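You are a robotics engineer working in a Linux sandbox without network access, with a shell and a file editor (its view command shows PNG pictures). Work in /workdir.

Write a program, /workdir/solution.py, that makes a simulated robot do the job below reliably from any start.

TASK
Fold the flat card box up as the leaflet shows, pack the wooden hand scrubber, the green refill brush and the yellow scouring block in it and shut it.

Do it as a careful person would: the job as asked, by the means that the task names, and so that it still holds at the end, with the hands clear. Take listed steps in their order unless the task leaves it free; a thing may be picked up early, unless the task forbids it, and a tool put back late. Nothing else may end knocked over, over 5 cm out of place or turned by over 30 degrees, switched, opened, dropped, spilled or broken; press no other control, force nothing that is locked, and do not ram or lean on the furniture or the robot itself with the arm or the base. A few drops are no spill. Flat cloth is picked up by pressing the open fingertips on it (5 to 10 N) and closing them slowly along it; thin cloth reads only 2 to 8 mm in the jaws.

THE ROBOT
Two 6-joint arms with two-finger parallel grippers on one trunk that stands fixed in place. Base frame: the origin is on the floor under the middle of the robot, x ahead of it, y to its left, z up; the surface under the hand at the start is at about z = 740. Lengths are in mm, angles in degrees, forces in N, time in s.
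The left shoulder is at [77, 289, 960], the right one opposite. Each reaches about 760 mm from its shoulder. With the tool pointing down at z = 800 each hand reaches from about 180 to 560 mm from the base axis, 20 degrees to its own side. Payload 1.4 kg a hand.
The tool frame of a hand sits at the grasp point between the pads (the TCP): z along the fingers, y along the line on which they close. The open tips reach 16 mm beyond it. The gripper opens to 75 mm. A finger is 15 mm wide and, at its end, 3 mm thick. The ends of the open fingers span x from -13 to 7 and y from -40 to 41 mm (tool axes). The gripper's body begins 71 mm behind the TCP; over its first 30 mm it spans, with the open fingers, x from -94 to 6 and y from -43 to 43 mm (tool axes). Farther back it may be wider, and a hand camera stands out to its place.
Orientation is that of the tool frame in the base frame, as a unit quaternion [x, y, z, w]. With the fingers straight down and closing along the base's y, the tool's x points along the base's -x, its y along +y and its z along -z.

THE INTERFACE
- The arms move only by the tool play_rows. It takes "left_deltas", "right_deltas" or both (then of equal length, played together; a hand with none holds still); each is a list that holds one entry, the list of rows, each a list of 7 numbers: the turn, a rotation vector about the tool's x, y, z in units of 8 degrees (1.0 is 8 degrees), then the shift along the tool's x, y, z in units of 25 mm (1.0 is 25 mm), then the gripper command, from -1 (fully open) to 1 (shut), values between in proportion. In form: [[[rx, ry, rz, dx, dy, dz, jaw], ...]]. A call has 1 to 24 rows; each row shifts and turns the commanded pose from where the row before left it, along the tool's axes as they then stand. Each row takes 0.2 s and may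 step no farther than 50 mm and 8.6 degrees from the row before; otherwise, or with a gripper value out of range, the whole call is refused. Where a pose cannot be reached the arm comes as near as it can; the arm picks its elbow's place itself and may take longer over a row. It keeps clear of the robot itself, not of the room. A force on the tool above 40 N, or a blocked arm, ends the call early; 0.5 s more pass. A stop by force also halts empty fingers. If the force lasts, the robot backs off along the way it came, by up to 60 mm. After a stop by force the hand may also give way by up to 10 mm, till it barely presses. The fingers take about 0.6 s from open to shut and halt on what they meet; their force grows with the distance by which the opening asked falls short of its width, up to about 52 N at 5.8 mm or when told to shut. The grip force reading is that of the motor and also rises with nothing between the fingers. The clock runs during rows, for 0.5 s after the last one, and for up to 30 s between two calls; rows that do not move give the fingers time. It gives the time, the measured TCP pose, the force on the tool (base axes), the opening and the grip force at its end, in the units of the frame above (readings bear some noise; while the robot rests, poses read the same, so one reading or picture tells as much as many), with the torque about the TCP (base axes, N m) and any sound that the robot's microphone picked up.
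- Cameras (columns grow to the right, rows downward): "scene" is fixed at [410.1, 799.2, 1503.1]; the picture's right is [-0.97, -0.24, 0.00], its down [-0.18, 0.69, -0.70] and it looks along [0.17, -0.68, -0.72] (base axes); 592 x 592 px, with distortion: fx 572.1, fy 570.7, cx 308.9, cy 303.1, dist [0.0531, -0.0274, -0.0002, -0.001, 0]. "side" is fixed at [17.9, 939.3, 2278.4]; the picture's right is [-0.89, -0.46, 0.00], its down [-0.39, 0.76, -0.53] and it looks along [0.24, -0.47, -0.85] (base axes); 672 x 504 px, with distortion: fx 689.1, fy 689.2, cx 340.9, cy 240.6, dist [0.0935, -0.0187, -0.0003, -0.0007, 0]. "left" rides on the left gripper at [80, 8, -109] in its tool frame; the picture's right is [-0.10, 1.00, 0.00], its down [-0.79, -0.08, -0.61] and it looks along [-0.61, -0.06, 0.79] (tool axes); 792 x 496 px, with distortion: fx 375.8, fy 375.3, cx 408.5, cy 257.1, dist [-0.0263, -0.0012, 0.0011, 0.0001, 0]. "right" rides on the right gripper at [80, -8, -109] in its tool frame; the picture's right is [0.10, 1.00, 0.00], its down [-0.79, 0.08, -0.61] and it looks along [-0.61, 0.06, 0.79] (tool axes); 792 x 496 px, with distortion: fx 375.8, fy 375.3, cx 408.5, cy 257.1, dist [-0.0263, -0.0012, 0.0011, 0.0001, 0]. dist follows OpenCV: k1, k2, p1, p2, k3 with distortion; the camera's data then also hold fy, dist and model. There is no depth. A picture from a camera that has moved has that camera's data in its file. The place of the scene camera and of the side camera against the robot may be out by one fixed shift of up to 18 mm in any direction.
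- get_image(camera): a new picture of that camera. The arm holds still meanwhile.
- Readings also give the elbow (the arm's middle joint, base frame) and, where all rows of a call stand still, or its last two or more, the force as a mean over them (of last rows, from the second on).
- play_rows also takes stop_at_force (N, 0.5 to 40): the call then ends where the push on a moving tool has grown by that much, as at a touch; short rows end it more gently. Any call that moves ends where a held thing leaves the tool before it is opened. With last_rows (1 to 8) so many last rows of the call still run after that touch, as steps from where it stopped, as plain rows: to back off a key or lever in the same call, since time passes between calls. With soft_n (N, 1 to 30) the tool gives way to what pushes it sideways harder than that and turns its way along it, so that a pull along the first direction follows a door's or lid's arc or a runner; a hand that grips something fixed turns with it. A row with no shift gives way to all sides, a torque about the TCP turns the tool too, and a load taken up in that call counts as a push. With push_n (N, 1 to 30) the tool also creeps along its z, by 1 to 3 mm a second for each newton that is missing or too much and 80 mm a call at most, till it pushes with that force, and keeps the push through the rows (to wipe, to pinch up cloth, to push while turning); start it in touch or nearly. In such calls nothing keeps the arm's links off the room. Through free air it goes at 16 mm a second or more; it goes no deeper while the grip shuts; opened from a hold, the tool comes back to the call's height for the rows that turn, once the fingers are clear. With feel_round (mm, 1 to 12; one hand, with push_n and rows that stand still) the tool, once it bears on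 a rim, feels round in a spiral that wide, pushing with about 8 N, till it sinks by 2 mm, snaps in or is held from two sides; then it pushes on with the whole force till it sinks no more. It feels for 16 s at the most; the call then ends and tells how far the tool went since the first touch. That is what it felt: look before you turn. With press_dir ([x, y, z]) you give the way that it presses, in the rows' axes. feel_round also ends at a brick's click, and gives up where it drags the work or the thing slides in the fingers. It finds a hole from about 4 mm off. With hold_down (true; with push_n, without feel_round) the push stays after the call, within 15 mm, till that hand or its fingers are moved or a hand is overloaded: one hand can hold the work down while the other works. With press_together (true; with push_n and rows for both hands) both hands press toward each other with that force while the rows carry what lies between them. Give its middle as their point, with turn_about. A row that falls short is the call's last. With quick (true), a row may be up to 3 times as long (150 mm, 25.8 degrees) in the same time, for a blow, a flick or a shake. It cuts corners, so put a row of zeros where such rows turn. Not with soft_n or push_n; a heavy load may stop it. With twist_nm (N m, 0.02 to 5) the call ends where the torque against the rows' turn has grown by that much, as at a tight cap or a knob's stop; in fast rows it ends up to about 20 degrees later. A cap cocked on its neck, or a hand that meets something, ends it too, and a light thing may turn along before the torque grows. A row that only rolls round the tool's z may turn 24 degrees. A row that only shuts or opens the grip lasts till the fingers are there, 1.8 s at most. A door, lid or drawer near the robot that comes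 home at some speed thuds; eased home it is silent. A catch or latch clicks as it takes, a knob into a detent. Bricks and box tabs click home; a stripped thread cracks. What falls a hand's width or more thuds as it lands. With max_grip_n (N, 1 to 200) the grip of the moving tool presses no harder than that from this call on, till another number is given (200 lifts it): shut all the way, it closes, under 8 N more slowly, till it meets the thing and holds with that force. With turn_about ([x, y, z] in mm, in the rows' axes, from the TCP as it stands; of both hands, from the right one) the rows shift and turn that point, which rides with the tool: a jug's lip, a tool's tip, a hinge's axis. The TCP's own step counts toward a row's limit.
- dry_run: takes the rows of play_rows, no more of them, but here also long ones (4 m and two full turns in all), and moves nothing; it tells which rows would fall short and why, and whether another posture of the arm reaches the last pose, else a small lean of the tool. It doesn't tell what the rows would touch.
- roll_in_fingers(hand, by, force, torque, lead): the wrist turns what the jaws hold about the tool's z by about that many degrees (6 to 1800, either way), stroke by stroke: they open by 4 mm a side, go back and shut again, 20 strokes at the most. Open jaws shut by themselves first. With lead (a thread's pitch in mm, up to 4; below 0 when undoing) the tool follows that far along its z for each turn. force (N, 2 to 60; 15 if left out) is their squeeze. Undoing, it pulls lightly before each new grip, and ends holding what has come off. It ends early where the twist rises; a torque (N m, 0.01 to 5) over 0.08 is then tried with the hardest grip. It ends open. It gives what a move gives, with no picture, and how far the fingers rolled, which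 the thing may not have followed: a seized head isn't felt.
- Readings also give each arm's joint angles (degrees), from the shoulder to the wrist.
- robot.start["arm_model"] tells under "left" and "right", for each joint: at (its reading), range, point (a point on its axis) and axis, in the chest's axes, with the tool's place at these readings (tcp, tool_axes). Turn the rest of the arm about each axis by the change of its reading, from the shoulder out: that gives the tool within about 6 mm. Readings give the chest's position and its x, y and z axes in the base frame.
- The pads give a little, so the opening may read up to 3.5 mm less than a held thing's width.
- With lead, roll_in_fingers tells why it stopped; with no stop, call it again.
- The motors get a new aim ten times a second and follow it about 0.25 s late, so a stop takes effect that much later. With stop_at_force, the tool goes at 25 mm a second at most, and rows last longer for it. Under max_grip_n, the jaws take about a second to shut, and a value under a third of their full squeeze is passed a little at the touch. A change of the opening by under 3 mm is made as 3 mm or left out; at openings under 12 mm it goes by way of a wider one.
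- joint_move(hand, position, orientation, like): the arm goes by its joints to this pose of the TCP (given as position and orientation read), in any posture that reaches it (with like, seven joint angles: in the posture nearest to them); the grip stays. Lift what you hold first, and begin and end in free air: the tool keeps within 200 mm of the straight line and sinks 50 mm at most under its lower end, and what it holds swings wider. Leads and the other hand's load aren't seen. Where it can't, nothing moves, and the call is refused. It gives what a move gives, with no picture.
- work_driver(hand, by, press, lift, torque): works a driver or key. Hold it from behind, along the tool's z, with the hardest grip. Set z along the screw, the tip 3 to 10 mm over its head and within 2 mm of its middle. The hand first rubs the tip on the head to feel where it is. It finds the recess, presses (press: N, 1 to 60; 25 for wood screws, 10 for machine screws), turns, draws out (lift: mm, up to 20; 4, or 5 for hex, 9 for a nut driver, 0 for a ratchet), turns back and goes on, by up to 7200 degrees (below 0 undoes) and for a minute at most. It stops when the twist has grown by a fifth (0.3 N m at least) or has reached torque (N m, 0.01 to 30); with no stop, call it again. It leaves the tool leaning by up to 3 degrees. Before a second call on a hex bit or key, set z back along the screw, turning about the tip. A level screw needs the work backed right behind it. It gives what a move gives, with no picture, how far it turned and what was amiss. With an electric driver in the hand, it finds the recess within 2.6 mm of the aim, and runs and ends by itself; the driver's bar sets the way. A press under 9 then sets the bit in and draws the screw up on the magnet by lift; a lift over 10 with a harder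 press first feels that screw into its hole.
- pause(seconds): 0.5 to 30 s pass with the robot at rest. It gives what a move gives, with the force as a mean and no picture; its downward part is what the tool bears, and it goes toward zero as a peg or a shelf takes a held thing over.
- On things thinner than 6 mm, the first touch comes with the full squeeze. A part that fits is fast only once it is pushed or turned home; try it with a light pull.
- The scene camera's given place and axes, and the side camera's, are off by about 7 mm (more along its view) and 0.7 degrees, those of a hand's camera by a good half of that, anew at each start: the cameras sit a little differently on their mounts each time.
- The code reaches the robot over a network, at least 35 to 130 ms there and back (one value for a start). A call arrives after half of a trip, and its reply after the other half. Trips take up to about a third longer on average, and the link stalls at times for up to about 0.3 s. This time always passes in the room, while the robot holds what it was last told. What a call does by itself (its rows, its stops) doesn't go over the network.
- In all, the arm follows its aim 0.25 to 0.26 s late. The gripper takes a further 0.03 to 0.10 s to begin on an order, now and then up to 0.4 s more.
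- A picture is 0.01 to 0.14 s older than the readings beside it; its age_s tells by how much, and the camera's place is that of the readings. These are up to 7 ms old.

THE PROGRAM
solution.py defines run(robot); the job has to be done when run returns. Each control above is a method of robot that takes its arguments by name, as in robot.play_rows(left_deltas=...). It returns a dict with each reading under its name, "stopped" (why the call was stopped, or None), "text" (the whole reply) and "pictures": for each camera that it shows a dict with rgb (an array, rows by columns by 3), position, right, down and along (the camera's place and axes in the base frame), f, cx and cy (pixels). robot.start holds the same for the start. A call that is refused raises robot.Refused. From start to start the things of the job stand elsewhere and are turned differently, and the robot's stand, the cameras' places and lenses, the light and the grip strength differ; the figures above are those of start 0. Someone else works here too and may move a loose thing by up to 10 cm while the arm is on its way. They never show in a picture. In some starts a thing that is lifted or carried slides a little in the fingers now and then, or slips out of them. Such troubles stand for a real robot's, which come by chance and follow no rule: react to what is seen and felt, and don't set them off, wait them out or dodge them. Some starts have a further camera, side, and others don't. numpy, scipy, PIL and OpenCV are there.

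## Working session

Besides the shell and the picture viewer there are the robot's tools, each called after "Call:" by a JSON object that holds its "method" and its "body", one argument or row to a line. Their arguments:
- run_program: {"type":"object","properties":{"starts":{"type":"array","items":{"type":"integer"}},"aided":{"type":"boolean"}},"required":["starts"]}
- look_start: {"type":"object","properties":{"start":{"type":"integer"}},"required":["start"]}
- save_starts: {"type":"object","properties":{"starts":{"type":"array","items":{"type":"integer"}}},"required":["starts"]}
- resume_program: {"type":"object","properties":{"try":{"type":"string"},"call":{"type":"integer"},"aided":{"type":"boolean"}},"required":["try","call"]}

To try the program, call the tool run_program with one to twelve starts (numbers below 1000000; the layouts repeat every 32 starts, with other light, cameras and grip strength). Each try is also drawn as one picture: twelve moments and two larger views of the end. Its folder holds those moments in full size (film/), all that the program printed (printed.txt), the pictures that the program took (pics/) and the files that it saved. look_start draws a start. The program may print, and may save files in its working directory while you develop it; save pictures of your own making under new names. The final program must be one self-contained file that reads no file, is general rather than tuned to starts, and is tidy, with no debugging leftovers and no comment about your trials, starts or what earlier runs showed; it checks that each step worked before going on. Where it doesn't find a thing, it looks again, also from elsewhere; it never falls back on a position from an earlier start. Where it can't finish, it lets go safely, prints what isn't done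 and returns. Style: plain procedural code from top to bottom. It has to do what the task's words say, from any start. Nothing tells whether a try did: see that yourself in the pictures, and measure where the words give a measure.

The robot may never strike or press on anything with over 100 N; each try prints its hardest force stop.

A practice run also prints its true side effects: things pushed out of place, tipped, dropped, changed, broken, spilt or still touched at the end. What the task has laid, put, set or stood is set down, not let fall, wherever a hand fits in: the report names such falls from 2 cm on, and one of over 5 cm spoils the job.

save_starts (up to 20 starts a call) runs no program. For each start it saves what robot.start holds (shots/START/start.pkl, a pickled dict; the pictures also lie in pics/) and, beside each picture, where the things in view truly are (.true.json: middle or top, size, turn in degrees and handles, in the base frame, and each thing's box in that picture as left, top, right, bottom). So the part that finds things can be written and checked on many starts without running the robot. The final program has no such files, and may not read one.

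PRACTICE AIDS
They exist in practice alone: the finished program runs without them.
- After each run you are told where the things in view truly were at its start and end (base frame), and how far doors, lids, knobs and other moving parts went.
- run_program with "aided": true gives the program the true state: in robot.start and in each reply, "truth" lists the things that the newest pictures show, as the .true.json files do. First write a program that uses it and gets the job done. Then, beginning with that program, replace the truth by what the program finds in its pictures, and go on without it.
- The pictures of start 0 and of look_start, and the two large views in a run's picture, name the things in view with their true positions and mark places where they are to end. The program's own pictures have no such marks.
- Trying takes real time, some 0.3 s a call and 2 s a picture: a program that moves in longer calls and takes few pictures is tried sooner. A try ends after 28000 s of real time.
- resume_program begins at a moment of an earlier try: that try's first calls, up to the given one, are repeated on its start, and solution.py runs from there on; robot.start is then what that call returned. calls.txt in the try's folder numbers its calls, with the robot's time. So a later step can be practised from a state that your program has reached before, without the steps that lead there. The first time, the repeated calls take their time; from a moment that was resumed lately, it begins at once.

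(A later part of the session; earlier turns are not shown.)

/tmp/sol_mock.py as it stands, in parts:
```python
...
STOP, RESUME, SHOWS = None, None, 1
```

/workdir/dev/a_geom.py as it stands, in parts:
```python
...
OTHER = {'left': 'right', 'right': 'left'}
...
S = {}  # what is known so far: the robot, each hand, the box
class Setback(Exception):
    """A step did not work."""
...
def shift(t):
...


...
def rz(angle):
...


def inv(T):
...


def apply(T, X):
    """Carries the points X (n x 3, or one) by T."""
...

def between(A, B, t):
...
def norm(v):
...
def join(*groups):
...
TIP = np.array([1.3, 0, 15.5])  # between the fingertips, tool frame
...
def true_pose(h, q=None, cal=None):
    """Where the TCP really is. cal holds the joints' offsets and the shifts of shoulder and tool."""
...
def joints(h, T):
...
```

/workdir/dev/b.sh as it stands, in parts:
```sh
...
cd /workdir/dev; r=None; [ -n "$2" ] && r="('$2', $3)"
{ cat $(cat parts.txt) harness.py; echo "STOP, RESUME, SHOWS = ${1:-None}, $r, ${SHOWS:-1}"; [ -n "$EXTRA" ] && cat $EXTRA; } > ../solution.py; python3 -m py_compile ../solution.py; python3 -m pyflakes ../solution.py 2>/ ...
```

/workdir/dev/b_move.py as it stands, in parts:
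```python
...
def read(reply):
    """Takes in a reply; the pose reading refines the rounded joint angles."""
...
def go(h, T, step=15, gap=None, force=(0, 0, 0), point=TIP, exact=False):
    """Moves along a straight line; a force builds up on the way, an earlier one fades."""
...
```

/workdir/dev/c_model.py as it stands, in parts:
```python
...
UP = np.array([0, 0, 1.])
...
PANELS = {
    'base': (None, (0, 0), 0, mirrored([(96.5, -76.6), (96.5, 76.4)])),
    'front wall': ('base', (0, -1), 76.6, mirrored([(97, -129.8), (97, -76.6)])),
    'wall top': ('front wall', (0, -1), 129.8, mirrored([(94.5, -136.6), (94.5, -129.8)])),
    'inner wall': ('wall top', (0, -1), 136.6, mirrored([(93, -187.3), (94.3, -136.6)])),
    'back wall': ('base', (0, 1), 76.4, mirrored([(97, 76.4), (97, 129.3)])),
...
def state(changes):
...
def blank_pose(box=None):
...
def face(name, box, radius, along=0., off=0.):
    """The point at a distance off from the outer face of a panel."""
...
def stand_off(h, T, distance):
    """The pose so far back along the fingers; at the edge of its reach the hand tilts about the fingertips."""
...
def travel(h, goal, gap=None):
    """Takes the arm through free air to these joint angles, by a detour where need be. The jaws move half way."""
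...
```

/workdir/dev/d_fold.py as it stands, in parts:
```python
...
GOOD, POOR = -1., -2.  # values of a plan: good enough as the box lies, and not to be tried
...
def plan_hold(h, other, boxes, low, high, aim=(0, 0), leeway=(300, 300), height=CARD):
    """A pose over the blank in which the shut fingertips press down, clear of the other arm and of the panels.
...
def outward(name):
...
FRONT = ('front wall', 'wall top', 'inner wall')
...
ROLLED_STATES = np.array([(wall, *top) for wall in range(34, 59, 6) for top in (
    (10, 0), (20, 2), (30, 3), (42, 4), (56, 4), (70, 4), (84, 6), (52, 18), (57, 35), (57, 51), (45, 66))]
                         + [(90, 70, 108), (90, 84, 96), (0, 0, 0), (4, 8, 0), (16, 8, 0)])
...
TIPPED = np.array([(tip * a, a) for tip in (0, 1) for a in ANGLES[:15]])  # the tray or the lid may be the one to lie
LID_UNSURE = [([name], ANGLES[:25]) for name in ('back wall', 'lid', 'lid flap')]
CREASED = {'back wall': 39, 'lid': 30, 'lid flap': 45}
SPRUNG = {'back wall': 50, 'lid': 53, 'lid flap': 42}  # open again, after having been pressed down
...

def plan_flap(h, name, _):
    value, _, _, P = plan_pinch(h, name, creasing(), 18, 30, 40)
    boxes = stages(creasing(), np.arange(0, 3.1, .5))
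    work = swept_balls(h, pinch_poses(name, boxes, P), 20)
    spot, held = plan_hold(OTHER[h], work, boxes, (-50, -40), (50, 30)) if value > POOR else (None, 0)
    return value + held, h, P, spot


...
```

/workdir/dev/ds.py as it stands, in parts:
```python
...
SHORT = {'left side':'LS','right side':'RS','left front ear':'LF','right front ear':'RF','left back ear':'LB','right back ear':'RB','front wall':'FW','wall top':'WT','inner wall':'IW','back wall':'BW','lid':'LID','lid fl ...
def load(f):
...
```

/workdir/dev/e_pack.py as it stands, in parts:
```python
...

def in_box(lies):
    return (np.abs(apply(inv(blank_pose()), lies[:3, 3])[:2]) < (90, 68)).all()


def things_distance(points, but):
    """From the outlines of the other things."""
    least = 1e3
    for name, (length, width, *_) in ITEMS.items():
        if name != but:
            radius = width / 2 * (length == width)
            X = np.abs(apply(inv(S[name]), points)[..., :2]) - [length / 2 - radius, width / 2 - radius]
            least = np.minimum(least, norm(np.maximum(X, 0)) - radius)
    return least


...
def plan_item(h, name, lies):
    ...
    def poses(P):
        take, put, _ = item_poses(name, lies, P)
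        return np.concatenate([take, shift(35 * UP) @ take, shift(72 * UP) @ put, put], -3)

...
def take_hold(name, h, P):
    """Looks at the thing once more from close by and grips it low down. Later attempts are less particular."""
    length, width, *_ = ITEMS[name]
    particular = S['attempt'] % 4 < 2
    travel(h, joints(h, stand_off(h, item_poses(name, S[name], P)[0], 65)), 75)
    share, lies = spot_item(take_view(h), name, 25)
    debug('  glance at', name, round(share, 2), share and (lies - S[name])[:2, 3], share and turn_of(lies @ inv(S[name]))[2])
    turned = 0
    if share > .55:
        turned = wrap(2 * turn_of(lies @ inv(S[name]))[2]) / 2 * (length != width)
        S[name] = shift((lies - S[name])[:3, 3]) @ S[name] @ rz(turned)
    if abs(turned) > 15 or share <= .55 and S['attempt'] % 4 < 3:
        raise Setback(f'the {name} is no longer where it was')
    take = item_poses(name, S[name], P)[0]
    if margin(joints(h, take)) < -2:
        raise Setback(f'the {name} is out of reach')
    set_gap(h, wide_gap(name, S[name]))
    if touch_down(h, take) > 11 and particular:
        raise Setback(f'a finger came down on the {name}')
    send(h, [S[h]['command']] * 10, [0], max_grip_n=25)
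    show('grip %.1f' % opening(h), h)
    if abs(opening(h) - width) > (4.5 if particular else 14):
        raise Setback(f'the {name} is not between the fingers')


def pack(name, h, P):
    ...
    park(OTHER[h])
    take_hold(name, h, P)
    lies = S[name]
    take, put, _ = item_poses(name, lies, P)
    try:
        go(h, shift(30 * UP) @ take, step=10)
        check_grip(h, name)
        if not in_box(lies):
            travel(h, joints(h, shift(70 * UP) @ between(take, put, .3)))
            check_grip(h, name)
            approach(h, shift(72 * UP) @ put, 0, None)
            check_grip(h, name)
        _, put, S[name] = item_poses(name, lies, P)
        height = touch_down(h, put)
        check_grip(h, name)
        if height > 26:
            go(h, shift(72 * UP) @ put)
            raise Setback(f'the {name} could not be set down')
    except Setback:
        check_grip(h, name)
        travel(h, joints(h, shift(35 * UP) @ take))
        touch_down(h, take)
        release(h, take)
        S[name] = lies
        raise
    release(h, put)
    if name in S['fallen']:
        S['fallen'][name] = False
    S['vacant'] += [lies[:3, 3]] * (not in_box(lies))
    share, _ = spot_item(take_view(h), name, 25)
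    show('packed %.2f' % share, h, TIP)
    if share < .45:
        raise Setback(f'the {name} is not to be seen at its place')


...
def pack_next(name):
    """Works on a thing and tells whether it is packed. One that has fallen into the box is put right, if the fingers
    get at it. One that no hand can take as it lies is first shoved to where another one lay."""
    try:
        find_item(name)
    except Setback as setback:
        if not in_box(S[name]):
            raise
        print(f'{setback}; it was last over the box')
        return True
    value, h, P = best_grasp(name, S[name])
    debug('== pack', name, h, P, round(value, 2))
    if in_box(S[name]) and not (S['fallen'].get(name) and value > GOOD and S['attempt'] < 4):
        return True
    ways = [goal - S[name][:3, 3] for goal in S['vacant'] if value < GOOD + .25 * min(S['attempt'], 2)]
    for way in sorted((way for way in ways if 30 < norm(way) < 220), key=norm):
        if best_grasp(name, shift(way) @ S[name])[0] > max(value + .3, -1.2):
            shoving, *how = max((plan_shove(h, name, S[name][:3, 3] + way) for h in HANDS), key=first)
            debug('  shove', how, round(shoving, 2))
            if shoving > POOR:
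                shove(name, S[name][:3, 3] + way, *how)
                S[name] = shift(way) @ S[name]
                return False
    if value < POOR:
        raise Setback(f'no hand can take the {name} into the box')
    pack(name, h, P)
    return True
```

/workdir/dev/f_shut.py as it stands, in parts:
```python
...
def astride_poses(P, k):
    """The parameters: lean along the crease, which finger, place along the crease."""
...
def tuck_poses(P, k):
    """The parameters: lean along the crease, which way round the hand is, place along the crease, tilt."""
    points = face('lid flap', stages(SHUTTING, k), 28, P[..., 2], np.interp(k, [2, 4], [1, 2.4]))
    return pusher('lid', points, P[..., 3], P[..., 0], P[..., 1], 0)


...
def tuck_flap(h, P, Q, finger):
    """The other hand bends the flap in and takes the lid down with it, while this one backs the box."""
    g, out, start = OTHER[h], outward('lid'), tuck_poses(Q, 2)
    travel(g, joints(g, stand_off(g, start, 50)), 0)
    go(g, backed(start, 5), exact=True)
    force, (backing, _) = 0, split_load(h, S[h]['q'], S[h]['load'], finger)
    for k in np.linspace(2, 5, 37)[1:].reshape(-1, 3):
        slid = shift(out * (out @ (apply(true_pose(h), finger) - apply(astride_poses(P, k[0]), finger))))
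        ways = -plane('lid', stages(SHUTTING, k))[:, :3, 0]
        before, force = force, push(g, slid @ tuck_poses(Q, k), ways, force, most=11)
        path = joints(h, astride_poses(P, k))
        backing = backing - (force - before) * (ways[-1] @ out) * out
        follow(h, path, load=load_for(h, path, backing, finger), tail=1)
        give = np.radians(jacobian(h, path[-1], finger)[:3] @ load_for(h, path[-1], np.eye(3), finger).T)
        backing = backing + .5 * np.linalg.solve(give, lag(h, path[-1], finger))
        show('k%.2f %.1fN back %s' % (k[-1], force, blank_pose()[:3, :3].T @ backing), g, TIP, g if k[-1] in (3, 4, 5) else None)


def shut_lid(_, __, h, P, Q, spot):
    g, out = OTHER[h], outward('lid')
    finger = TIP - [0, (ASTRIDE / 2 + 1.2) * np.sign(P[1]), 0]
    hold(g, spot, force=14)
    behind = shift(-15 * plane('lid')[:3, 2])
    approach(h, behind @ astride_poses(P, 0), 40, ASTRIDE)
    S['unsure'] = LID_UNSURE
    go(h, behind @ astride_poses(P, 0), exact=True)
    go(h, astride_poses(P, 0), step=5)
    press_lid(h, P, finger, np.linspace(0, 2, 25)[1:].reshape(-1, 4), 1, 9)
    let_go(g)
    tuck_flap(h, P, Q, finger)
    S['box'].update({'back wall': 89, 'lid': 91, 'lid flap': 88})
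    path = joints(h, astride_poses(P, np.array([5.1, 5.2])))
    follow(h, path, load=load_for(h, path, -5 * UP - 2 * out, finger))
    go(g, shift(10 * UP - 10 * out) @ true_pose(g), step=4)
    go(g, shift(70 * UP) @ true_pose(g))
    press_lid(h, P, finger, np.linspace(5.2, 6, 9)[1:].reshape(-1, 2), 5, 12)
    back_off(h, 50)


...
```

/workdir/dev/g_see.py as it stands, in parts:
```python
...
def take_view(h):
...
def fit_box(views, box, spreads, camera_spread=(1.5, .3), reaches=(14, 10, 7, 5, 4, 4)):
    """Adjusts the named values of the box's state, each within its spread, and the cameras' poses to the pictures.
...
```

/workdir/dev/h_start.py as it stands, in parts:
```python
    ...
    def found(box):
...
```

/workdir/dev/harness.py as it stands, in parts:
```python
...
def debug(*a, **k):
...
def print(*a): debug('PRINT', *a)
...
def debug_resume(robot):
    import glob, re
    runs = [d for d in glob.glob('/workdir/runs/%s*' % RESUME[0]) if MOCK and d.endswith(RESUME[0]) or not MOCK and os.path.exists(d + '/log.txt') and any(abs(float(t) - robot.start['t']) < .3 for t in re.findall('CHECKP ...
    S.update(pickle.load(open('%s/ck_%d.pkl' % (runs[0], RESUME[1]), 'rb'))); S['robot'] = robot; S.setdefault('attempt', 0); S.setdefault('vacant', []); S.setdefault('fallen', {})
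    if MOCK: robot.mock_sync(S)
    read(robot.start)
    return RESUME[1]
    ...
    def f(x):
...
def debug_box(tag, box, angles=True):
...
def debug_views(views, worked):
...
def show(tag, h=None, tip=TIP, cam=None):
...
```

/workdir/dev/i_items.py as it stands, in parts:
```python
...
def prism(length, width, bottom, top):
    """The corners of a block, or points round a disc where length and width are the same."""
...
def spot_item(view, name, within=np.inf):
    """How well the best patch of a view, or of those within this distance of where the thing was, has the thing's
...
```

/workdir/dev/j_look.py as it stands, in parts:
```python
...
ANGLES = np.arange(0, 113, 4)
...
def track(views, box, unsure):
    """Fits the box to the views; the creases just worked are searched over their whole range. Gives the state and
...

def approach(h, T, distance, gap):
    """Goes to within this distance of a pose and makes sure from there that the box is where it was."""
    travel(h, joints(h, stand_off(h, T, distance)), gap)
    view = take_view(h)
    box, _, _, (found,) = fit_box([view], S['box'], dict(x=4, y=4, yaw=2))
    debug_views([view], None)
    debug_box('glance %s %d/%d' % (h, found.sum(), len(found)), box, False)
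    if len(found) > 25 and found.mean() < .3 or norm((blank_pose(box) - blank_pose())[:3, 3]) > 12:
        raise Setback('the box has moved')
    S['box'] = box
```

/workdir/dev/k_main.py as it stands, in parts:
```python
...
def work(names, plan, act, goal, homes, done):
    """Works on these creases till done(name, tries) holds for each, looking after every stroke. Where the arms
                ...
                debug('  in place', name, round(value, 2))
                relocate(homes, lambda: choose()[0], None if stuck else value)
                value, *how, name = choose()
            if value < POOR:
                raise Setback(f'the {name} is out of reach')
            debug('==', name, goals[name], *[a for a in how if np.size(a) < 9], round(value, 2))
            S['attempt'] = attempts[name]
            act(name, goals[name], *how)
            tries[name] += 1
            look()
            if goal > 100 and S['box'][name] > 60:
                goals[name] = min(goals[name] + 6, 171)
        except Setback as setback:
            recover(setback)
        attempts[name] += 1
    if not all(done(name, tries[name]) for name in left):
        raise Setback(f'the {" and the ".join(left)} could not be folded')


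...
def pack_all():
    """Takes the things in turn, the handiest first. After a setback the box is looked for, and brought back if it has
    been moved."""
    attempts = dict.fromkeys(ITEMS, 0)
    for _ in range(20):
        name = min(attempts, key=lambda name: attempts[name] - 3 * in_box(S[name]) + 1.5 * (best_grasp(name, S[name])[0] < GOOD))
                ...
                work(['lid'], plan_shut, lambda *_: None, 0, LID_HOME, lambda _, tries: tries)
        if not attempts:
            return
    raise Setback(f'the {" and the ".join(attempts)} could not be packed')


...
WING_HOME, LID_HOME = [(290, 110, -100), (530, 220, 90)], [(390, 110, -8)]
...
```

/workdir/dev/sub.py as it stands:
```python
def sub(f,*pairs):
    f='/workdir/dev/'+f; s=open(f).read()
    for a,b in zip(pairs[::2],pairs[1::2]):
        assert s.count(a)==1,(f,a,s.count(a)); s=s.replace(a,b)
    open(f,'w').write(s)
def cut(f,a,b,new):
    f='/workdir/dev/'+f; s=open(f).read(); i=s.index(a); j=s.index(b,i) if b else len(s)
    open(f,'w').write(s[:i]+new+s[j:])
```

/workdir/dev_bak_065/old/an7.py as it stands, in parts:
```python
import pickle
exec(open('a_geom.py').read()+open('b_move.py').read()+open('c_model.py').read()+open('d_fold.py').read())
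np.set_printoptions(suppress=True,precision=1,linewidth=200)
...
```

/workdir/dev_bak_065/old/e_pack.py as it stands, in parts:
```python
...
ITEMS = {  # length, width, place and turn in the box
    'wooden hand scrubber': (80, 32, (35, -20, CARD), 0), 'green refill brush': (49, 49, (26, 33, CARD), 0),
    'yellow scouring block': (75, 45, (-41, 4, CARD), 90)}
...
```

```bash
cd /workdir/dev; grep -n "vacant\|fallen" h_start.py; cat > ed.py <<'E'
from sub import *
sub('f_shut.py', "np.interp(k, [2, 4], [1, 2.4]))", "np.interp(k, [2, 4, 5], [1, -4, -1.5]))",
'''    """The parameters: lean along the crease, which way round the hand is, place along the crease, tilt."""
    points = face('lid flap\'''', '''    """The fingertips go well into the flap's place, as the back wall gives way. The parameters: lean along the crease,
    which way round the hand is, place along the crease, tilt."""
    points = face('lid flap\'''',
'''    """The other hand bends the flap in and takes the lid down with it, while this one backs the box."""''',
'''    """The other hand bends the flap in and takes the lid down with it, while this one backs the box. A flap that
    lands on the front wall is pushed farther in."""''',
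"    force, (backing, _) = 0, split_load", "    force, deeper, (backing, _) = 0, 1.5 * (S['attempt'] % 3), split_load",
"""        slid = shift(out * (out @ (apply(true_pose(h), finger) - apply(astride_poses(P, k[0]), finger))))
""", """        slid = shift(out * (out @ (apply(true_pose(h), finger) - apply(astride_poses(P, k[0]), finger)) + deeper))
""",
"""        path = joints(h, astride_poses(P, k))
        backing = backing - (force""", """        deeper += 3 * (k[-1] > 4 and (true_pose(g) - tuck_poses(Q, k[-1]))[2, 3] > 5.5)
        path = joints(h, astride_poses(P, k))
        backing = backing - (force""",
"""    g, out = OTHER[h], outward('lid')
    finger = TIP - [0""", """    if S['box']['lid flap'] < 24:
        return work(['lid flap'], plan_flap, fold_flap, 0, LID_HOME, creased)
    g, out = OTHER[h], outward('lid')
    finger = TIP - [0""")
sub('d_fold.py', """def plan_flap(h, name, _):
""", """def plan_flap(h, name, _):
    \"\"\"The other hand holds the base down; once the box is packed, by the scouring block.\"\"\"
""", """    spot, held = plan_hold(OTHER[h], work, boxes, (-50, -40), (50, 30)) if value > POOR else (None, 0)
""", """    block = np.array(ITEMS['yellow scouring block'][2])
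    where = (block - 8, block + 8, block, (300, 300), 21) if S['packed'] else ((-50, -40), (50, 30))
    spot, held = plan_hold(OTHER[h], work, boxes, *where) if value > POOR else (None, 0)
""", "LID_UNSURE = [([name], ANGLES[:25]) for name in ('back wall', 'lid', 'lid flap')]",
"LID_UNSURE = [(['back wall'], ANGLES[:25]), (['lid'], ANGLES[:25]), (['lid flap'], np.arange(-28, 97, 4))]")
sub('k_main.py', """        if not attempts:
            return
""", """        if not attempts:
            S['packed'] = True
            return
""", """            tries[name] += 1
""", """            tries[name] += 1
            S['doubted'] = 0
""")
cut('j_look.py', 'def approach', None, '''def approach(h, T, distance, gap):
    """Goes to within this distance of a pose and makes sure from there that the box is where it was. A poor view is
    not heeded again where a proper look has since found the box unmoved."""
    travel(h, joints(h, stand_off(h, T, distance)), gap)
    view, place = take_view(h), blank_pose()[:3, 3]
    box, _, _, (found,) = fit_box([view], S['box'], dict(x=4, y=4, yaw=2))
    debug_views([view], None)
    debug_box('glance %s %d/%d' % (h, found.sum(), len(found)), box, False)
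    if (len(found) <= 25 or found.mean() > .3) and norm(blank_pose(box)[:3, 3] - place) < 12:
        S['box'] = box
    elif norm(place - S['doubted']) > 6:
        S['doubted'] = place
        raise Setback('the box has moved')
''')
sub('e_pack.py', "shift(72 * UP) @ put, put]", "CARRIED @ put, put]", "approach(h, shift(72 * UP) @ put", "approach(h, CARRIED @ put",
"go(h, shift(72 * UP) @ put)", "go(h, CARRIED @ put)", "shift(70 * UP) @ between(take, put, .3)", "CARRIED @ between(take, put, .3)",
"""def in_box(lies):""", """CARRIED = shift(85 * UP)  # high enough for a thing that has slid down in the fingers to clear the walls


def in_box(lies):""",
"""def things_distance(""", '''def in_the_way(name):
    """Whether a thing in the box lies where a wing or the flap comes down."""
    X = apply(inv(blank_pose()) @ S[name], prism(*ITEMS[name][:2], 0, 20))
    return np.abs(X[:, 0]).max() > 83 or X[:, 1].min() < -50


def things_distance(''',
'''    """Looks at the thing once more from close by and grips it low down. Later attempts are less particular."""''',
'''    """Looks at the thing once more from close by and grips it low down. A grazing view tells little of how far off
    it lies. Later attempts are less particular."""''',
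"    share, lies = spot_item(take_view(h), name, 25)\n    debug('  glance", "    view = take_view(h)\n    share, lies = spot_item(view, name, 25)\n    debug('  glance",
"""        S[name] = shift((lies - S[name])[:3, 3]) @ S[name] @ rz(turned)
""", """        moved, ray = (lies - S[name])[:3, 3], (lies - view['pose'])[:3, 3]
        level = ray * [1, 1, 0] / norm(ray[:2])
        moved -= np.interp(-ray[2] / norm(ray), [.5, .75], [.8, 0]) * (moved @ level) * level
        debug('  grazing %.2f' % (-ray[2] / norm(ray)), moved)
        S[name] = shift(moved) @ S[name] @ rz(turned)
""",
"""    share, _ = spot_item(take_view(h), name, 25)
    show('packed %.2f' % share, h, TIP)
    if share < .45:
""", """    share, seen = spot_item(take_view(h), name, 25)
    show('packed %.2f %s' % (share, share and (seen - S[name])[:2, 3]), h, TIP)
    if share < .45 or norm((seen - S[name])[:2, 3]) > 11:
""",
"""One that has fallen into the box is put right, if the fingers
    get at it. One that no hand can take as it lies is first shoved to where another one lay.""",
"""One that has fallen into the box, or is in the lid's way,
    is put right if the fingers get at it. One that no hand can take as it lies is first shoved to where another lay.""",
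"not (S['fallen'].get(name) and value > GOOD", "not ((S['fallen'].get(name) or in_the_way(name)) and value > GOOD")
sub('harness.py', "S.setdefault('fallen', {})", "S.setdefault('fallen', {}); S.setdefault('doubted', 0); S.setdefault('packed', RESUME[1] > 8)")
E
python3 ed.py; sed -n '/^def start_up/,$p' h_start.py
```

```text
143:    S.update(robot=robot, attempt=0, clicks=0, clutter=[], edge=0, loose=set(), unsure=[], seated=False, vacant=[], fallen={})
def start_up(robot):
    S.update(robot=robot, attempt=0, clicks=0, clutter=[], edge=0, loose=set(), unsure=[], seated=False, vacant=[], fallen={})
    for h in HANDS:
        S[h] = dict(cal=np.zeros(12), load=np.zeros(6), gap=75)
    read(robot.start)
    pictures = robot.start['pictures']
    for h in HANDS:
        S[h].update(command=S[h]['q'], mount=inv(read_pose(h)) @ camera_pose(pictures[h]))
    views = [make_view(pictures[camera], camera_pose(pictures[camera])) for camera in ('scene', 'left')]
    for _ in range(3):
        S['box'], found = find_blank(views)
        debug('blank', found, [round(S['box'][key]) for key in PLACE])
        views = found > 120 and calibrate()
        if views:
            break
        for h in HANDS:
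            travel(h, viewpoint(h, (430, 100 * SIDE[h], TABLE), (-10, 25, 0, 380), other_arm(h)))
        scene = take_picture('scene')
        views = [make_view(scene, camera_pose(scene)), take_view('left'), take_view('right')]
    else:
        raise Setback('the flat box was not found')
    new = []
    for name in ITEMS:
        new += find_item(name, new)
    for h, y in (('right', -120), ('left', 250)):
        park(OTHER[h])
        travel(h, viewpoint(h, vec([200, 200, 400, 400], y + np.array([-130, 130, -130, 130]), TABLE), (0, 10, 0, 380)), 0)
        new.append(take_view(h))
    scene = take_picture('scene')
    survey(views + new + [make_view(scene, camera_pose(scene))])
```

```bash
cd /workdir/dev; cat > ed.py <<'E'
from sub import *
sub('h_start.py', "unsure=[], seated=False, vacant=[], fallen={})", "unsure=[], doubted=0, seated=False,\n             vacant=[], fallen={}, packed=False)")
E
python3 ed.py; cat off.py; cat > y3.py <<'E'
exec(open('/workdir/dev/ds.py').read())
import re,time,sys
for log in sorted(glob.glob('/workdir/runs/%s*/log.txt'%sys.argv[1])):
    for n,share in re.findall(r'#(\d+) look (\S+)',open(log).read()):
        if not .3<float(share)<.75: continue
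        V,now,d=load(log[:-7]+'v%03d.pkl'%int(n)); t=time.time()
        every=[([name],ANGLES) for name in PANELS if name in S['loose']]
        guesses=[S['box']]+[state(SPRUNG)]*int(S['box']['lid']>45)
        box,s=max((track(V,g,S['unsure']) for g in guesses),key=second); b2,s2=track(V,box,S['unsure']+every)
        bad=lambda b:' '.join('%s=%.0f(%.0f)'%(SHORT[k],b[k],v) for k,v in now.items() if abs(b[k]-v)>9)
        if bad(box) or bad(b2) or s2>s+.04: print(log.split('/')[-2][4:],n,share,'%.2f'%s,bad(box),'-> %.2f'%s2,bad(b2),'%.0fs'%(time.time()-t),flush=True)
E
timeout 550 python3 y3.py 065 | cut -c1-170
```

```text
import pickle,sys,time,builtins
debug=lambda *a,**k:builtins.print(*a,**k)
show=debug_reply=debug_views=debug_box=checkpoint=lambda *a,**k:None
exec(''.join(open('/workdir/dev/'+f).read() for f in open('/workdir/dev/parts.txt').read().split()+['draw.py']))
np.set_printoptions(suppress=True,precision=1,linewidth=200)
for h in HANDS: S[h]=dict(cal=np.zeros(12),q=np.array([-30,0,95,70,90,0.]),gap=0,load=np.zeros(6))
S.update(attempt=0,clutter=[],edge=0,clicks=0,loose=set(),unsure=[],reply={h+'_finger_gap':0 for h in HANDS})
FLAT={n:0. for n in PANELS if n!='base'}
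S['box']=dict(x=400.,y=105.,yaw=-95.,tip=0.,**FLAT)
TRAY={**{n:90. for n in PANELS if 'side' in n or 'ear' in n},'front wall':90,'wall top':85,'inner wall':94}
start100 44 0.65 0.65 WT=84(75) -> 0.66 WT=84(75) 3s
start100 59 0.74 0.74 RB=70(87) WT=84(75) LW=57(94) -> 0.81 RB=70(87) WT=84(75) 1s
start101 66 0.67 0.71 FL=80(-23) -> 0.68 FL=46(-23) LW=45(90) 4s
start101 91 0.59 0.85 FL=0(-20) -> 0.81 FL=99(-20) 4s
start110 76 0.65 0.95  -> 0.96 RW=28(89) 2s
start110 79 0.57 0.94  -> 0.95 LW=71(88) RW=48(89) 2s
start119 22 0.73 0.73  -> 0.58 RF=-1(-17) LB=0(-15) RB=0(-17) 2s
start119 46 0.65 0.08  -> 0.11 BW=59(-0) 1s
start128 44 0.67 0.67 FW=89(-0) WT=84(5) IW=95(-2) -> 0.67 FW=89(-0) WT=86(5) IW=94(-2) 3s
start128 47 0.74 0.74 FW=94(-0) WT=84(5) IW=95(-2) -> 0.75 FW=94(-0) WT=88(5) IW=88(-2) 3s
start128 50 0.71 0.71 FW=90(-0) WT=83(5) IW=95(-2) -> 0.72 LF=100(89) FW=90(-0) WT=83(5) IW=95(-2) 3s
start128 52 0.66 0.66 FW=93(-0) WT=84(5) IW=96(-2) -> 0.66 LF=100(89) FW=93(-0) WT=84(5) IW=96(-2) 2s
start128 55 0.60 0.60 FW=93(0) WT=70(5) IW=108(-2) -> 0.58 RB=99(88) FW=89(0) WT=80(5) IW=104(-2) 3s
start128 58 0.73 0.73 FW=93(-0) WT=84(5) IW=96(-1) -> 0.72 FW=90(-0) WT=84(5) IW=96(-1) 3s
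start128 63 0.72 0.72 FW=91(0) WT=84(5) IW=96(-1) -> 0.69 FW=93(0) WT=51(5) IW=72(-1) 2s
start128 66 0.55 0.55 FW=89(-0) WT=83(5) IW=95(-1) -> 0.61 FW=89(-0) WT=89(5) IW=97(-1) 3s
start128 69 0.64 0.64 FW=89(-0) WT=84(5) IW=96(-1) -> 0.64 FW=89(-0) WT=79(5) IW=99(-1) 3s
start128 72 0.62 0.62 FW=89(-0) WT=84(5) IW=96(-1) -> 0.63 FW=88(-0) WT=81(5) IW=97(-1) 3s
start128 75 0.68 0.68 FW=89(-0) WT=83(5) IW=95(-1) -> 0.68 FW=89(-0) WT=83(5) IW=95(-1) 3s
```

```bash
cd /workdir/dev; cat > y4.py <<'E'
exec(open('/workdir/dev/ds.py').read())
import re
bad=lambda b:' '.join('%s=%.0f(%.0f)'%(SHORT[k],b[k],v) for k,v in now.items() if abs(b[k]-v)>9)
for run,ns,uns in (('065_start128',(44,47,50,55),[(FRONT,ROLLED_STATES)]),('065_start101',(63,66,69,72,91),LID_UNSURE),('065_start110',(51,57,60,74,82,88),LID_UNSURE)):
    for n in ns:
        V,now,d=load('/workdir/runs/%s/v%03d.pkl'%(run,n))
        guesses=[S['box']]+[state(SPRUNG)]*int(S['box']['lid']>45)
        box,s=max((track(V,g,uns) for g in guesses),key=second); print(run,n,len(V),'%.2f'%s,bad(box))
E
python3 y4.py; cat allmock.sh mock2.py | head -60
```

```text
065_start128 44 2 0.90 
065_start128 47 2 0.85 
065_start128 50 2 0.71 FW=90(-0) WT=83(5) IW=95(-2)
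065_start128 55 2 0.82 
065_start101 63 2 0.90 
065_start101 66 2 0.83 
065_start101 69 2 0.90 
065_start101 72 1 0.76 LID=68(53)
065_start101 91 2 0.90 
065_start110 51 2 0.74 LID=33(22)
065_start110 57 2 0.92 
065_start110 60 2 0.91 
065_start110 74 2 0.93 
065_start110 82 2 0.91 
065_start110 88 2 0.77 LW=84(53)
#!/bin/bash
# allmock.sh [layouts] : kinematic dry runs from the synthetic checkpoints
mkdir -p /tmp/mk; cp /workdir/solution.py /tmp/mk/solution.py
echo ${@:-$(seq 0 31)} | tr ' ' '\n' | xargs -P 2 -I{} sh -c 'OPENBLAS_NUM_THREADS=1 SOL=/tmp/mk/solution.py nice -n 15 python3 /workdir/dev/mock2.py syn_start{} 0 > /tmp/mk/{}.txt 2>&1'
# mock2.py RUN STEP : kinematic dry test of the steps after a checkpoint, every stroke assumed to work
import sys,os,time
sys.path.insert(0,'/workdir/dev')
from mock import Mock
os.makedirs('/tmp/mock',exist_ok=True); os.chdir('/tmp/mock')
g={}; exec(open(os.environ.get('SOL','/workdir/solution.py')).read(),g); S=g['S']
g['RESUME']=(sys.argv[1],int(sys.argv[2])); g['SHOWS']=0; g['STOP']=None
g['show']=lambda *a,**k:None; g['checkpoint']=lambda n:print('CHECK',n,'cpu %.0f'%time.process_time(),'rows',m.rows)
dbg=g['debug']; g['debug']=lambda *a,**k:None if k else dbg(*a)
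m=Mock(int(sys.argv[1].split('start')[1])%32,g)
held=[0]
pr=m.play_rows
def play(**k):
    r=pr(**k)
    for h in g['HANDS']:
        if h+'_deltas' in k: r[h+'_finger_gap']=max(r[h+'_finger_gap'],held[0])
    return r
m.play_rows=play
def wrap(name,gap=0,after=None):
    f=g[name]
    def w(*a,**k):
        held[0]=gap(*a) if callable(gap) else gap
        try: r=f(*a,**k)
        finally: held[0]=0
        if after: after(*a)
        return r
    g[name]=w
def look():
    S['loose'].update(n for names,_ in S['unsure'] for n in names); S['unsure']=[]
    for h in g['HANDS']: g['park'](h)
g['look']=look
g['approach']=lambda h,T,d,gap:g['travel'](h,g['joints'](h,g['stand_off'](h,T,d)),gap)
g['find_item']=lambda *a:[]; g['spot_item']=lambda v,n,w=0:(.9,S[n]); g['take_view']=lambda h:None
wrap('lead',2); wrap('pack',lambda name,*a:g['ITEMS'][name][1])
wrap('fold_side',0,lambda name,*a:S['box'].update({name:88}))
wrap('fold_ear',0,lambda name,*a:S['box'].update({name:89,g['PANELS'][name][0]:74}))
wrap('seat_tabs',9,lambda *a:(S['box'].update(g['SEATED']),S.update(seated=True)))
g['run'](m)
```

```bash
cd /workdir; ls dev; cat dev/b.sh; cat dev/final.py
```

```text
a_geom.py
allmock.sh
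astcheck.py
att.py
b.sh
b_move.py
c_model.py
ck.sh
cl.py
d_fold.py
draw.py
ds.py
e_pack.py
ed.py
f1.py
f2.py
f3.py
f4.py
f5.py
f_shut.py
final.py
g_see.py
h_start.py
harness.py
head.txt
i_items.py
j_look.py
k_main.py
m17.py
m17b.py
m17c.py
m2.py
m3.py
maps.py
mk.sh
mk0.py
mksum.py
mock.py
mock2.py
off.py
old
parts.txt
pk.py
pr.py
pr.sh
realviews.py
sh.py
sheet.py
sub.py
t1.py
t10.py
t11.py
t12.py
t13.py
t14.py
t15.py
t16.py
t17.py
t2.py
t3.py
t4.py
t5.py
t6.py
t7.py
t8.py
t9.py
vlib.py
vs.py
x1.py
x2.py
x3.py
x4.py
y1.py
y2.py
y3.py
y4.py
#!/bin/bash
# b.sh [STOP] [RUN STEP]   (env SHOWS=0 to skip the debug pictures)
cd /workdir/dev; r=None; [ -n "$2" ] && r="('$2', $3)"
{ cat $(cat parts.txt) harness.py; echo "STOP, RESUME, SHOWS = ${1:-None}, $r, ${SHOWS:-1}"; [ -n "$EXTRA" ] && cat $EXTRA; } > ../solution.py; python3 -m py_compile ../solution.py; python3 -m pyflakes ../solution.py 2>/dev/null
# final.py : builds the finished program from the parts, without the debug lines
import re,subprocess
src=''.join(open('/workdir/dev/'+p).read() for p in open('/workdir/dev/parts.txt').read().split())
src=''.join(l for l in src.splitlines(True) if not re.match(r'\s*(debug\w*|show|checkpoint)\(',l))
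head=open('/workdir/dev/head.txt').read()
open('/workdir/solution.py','w').write(head+src)
compile(src,'s','exec')
assert not re.search(r'debug|show\(|checkpoint|RESUME',src), re.findall(r'.*(?:debug|show\(|checkpoint|RESUME).*',src)
print(len(src.splitlines()),'lines; longest',max(map(len,src.splitlines())))
```

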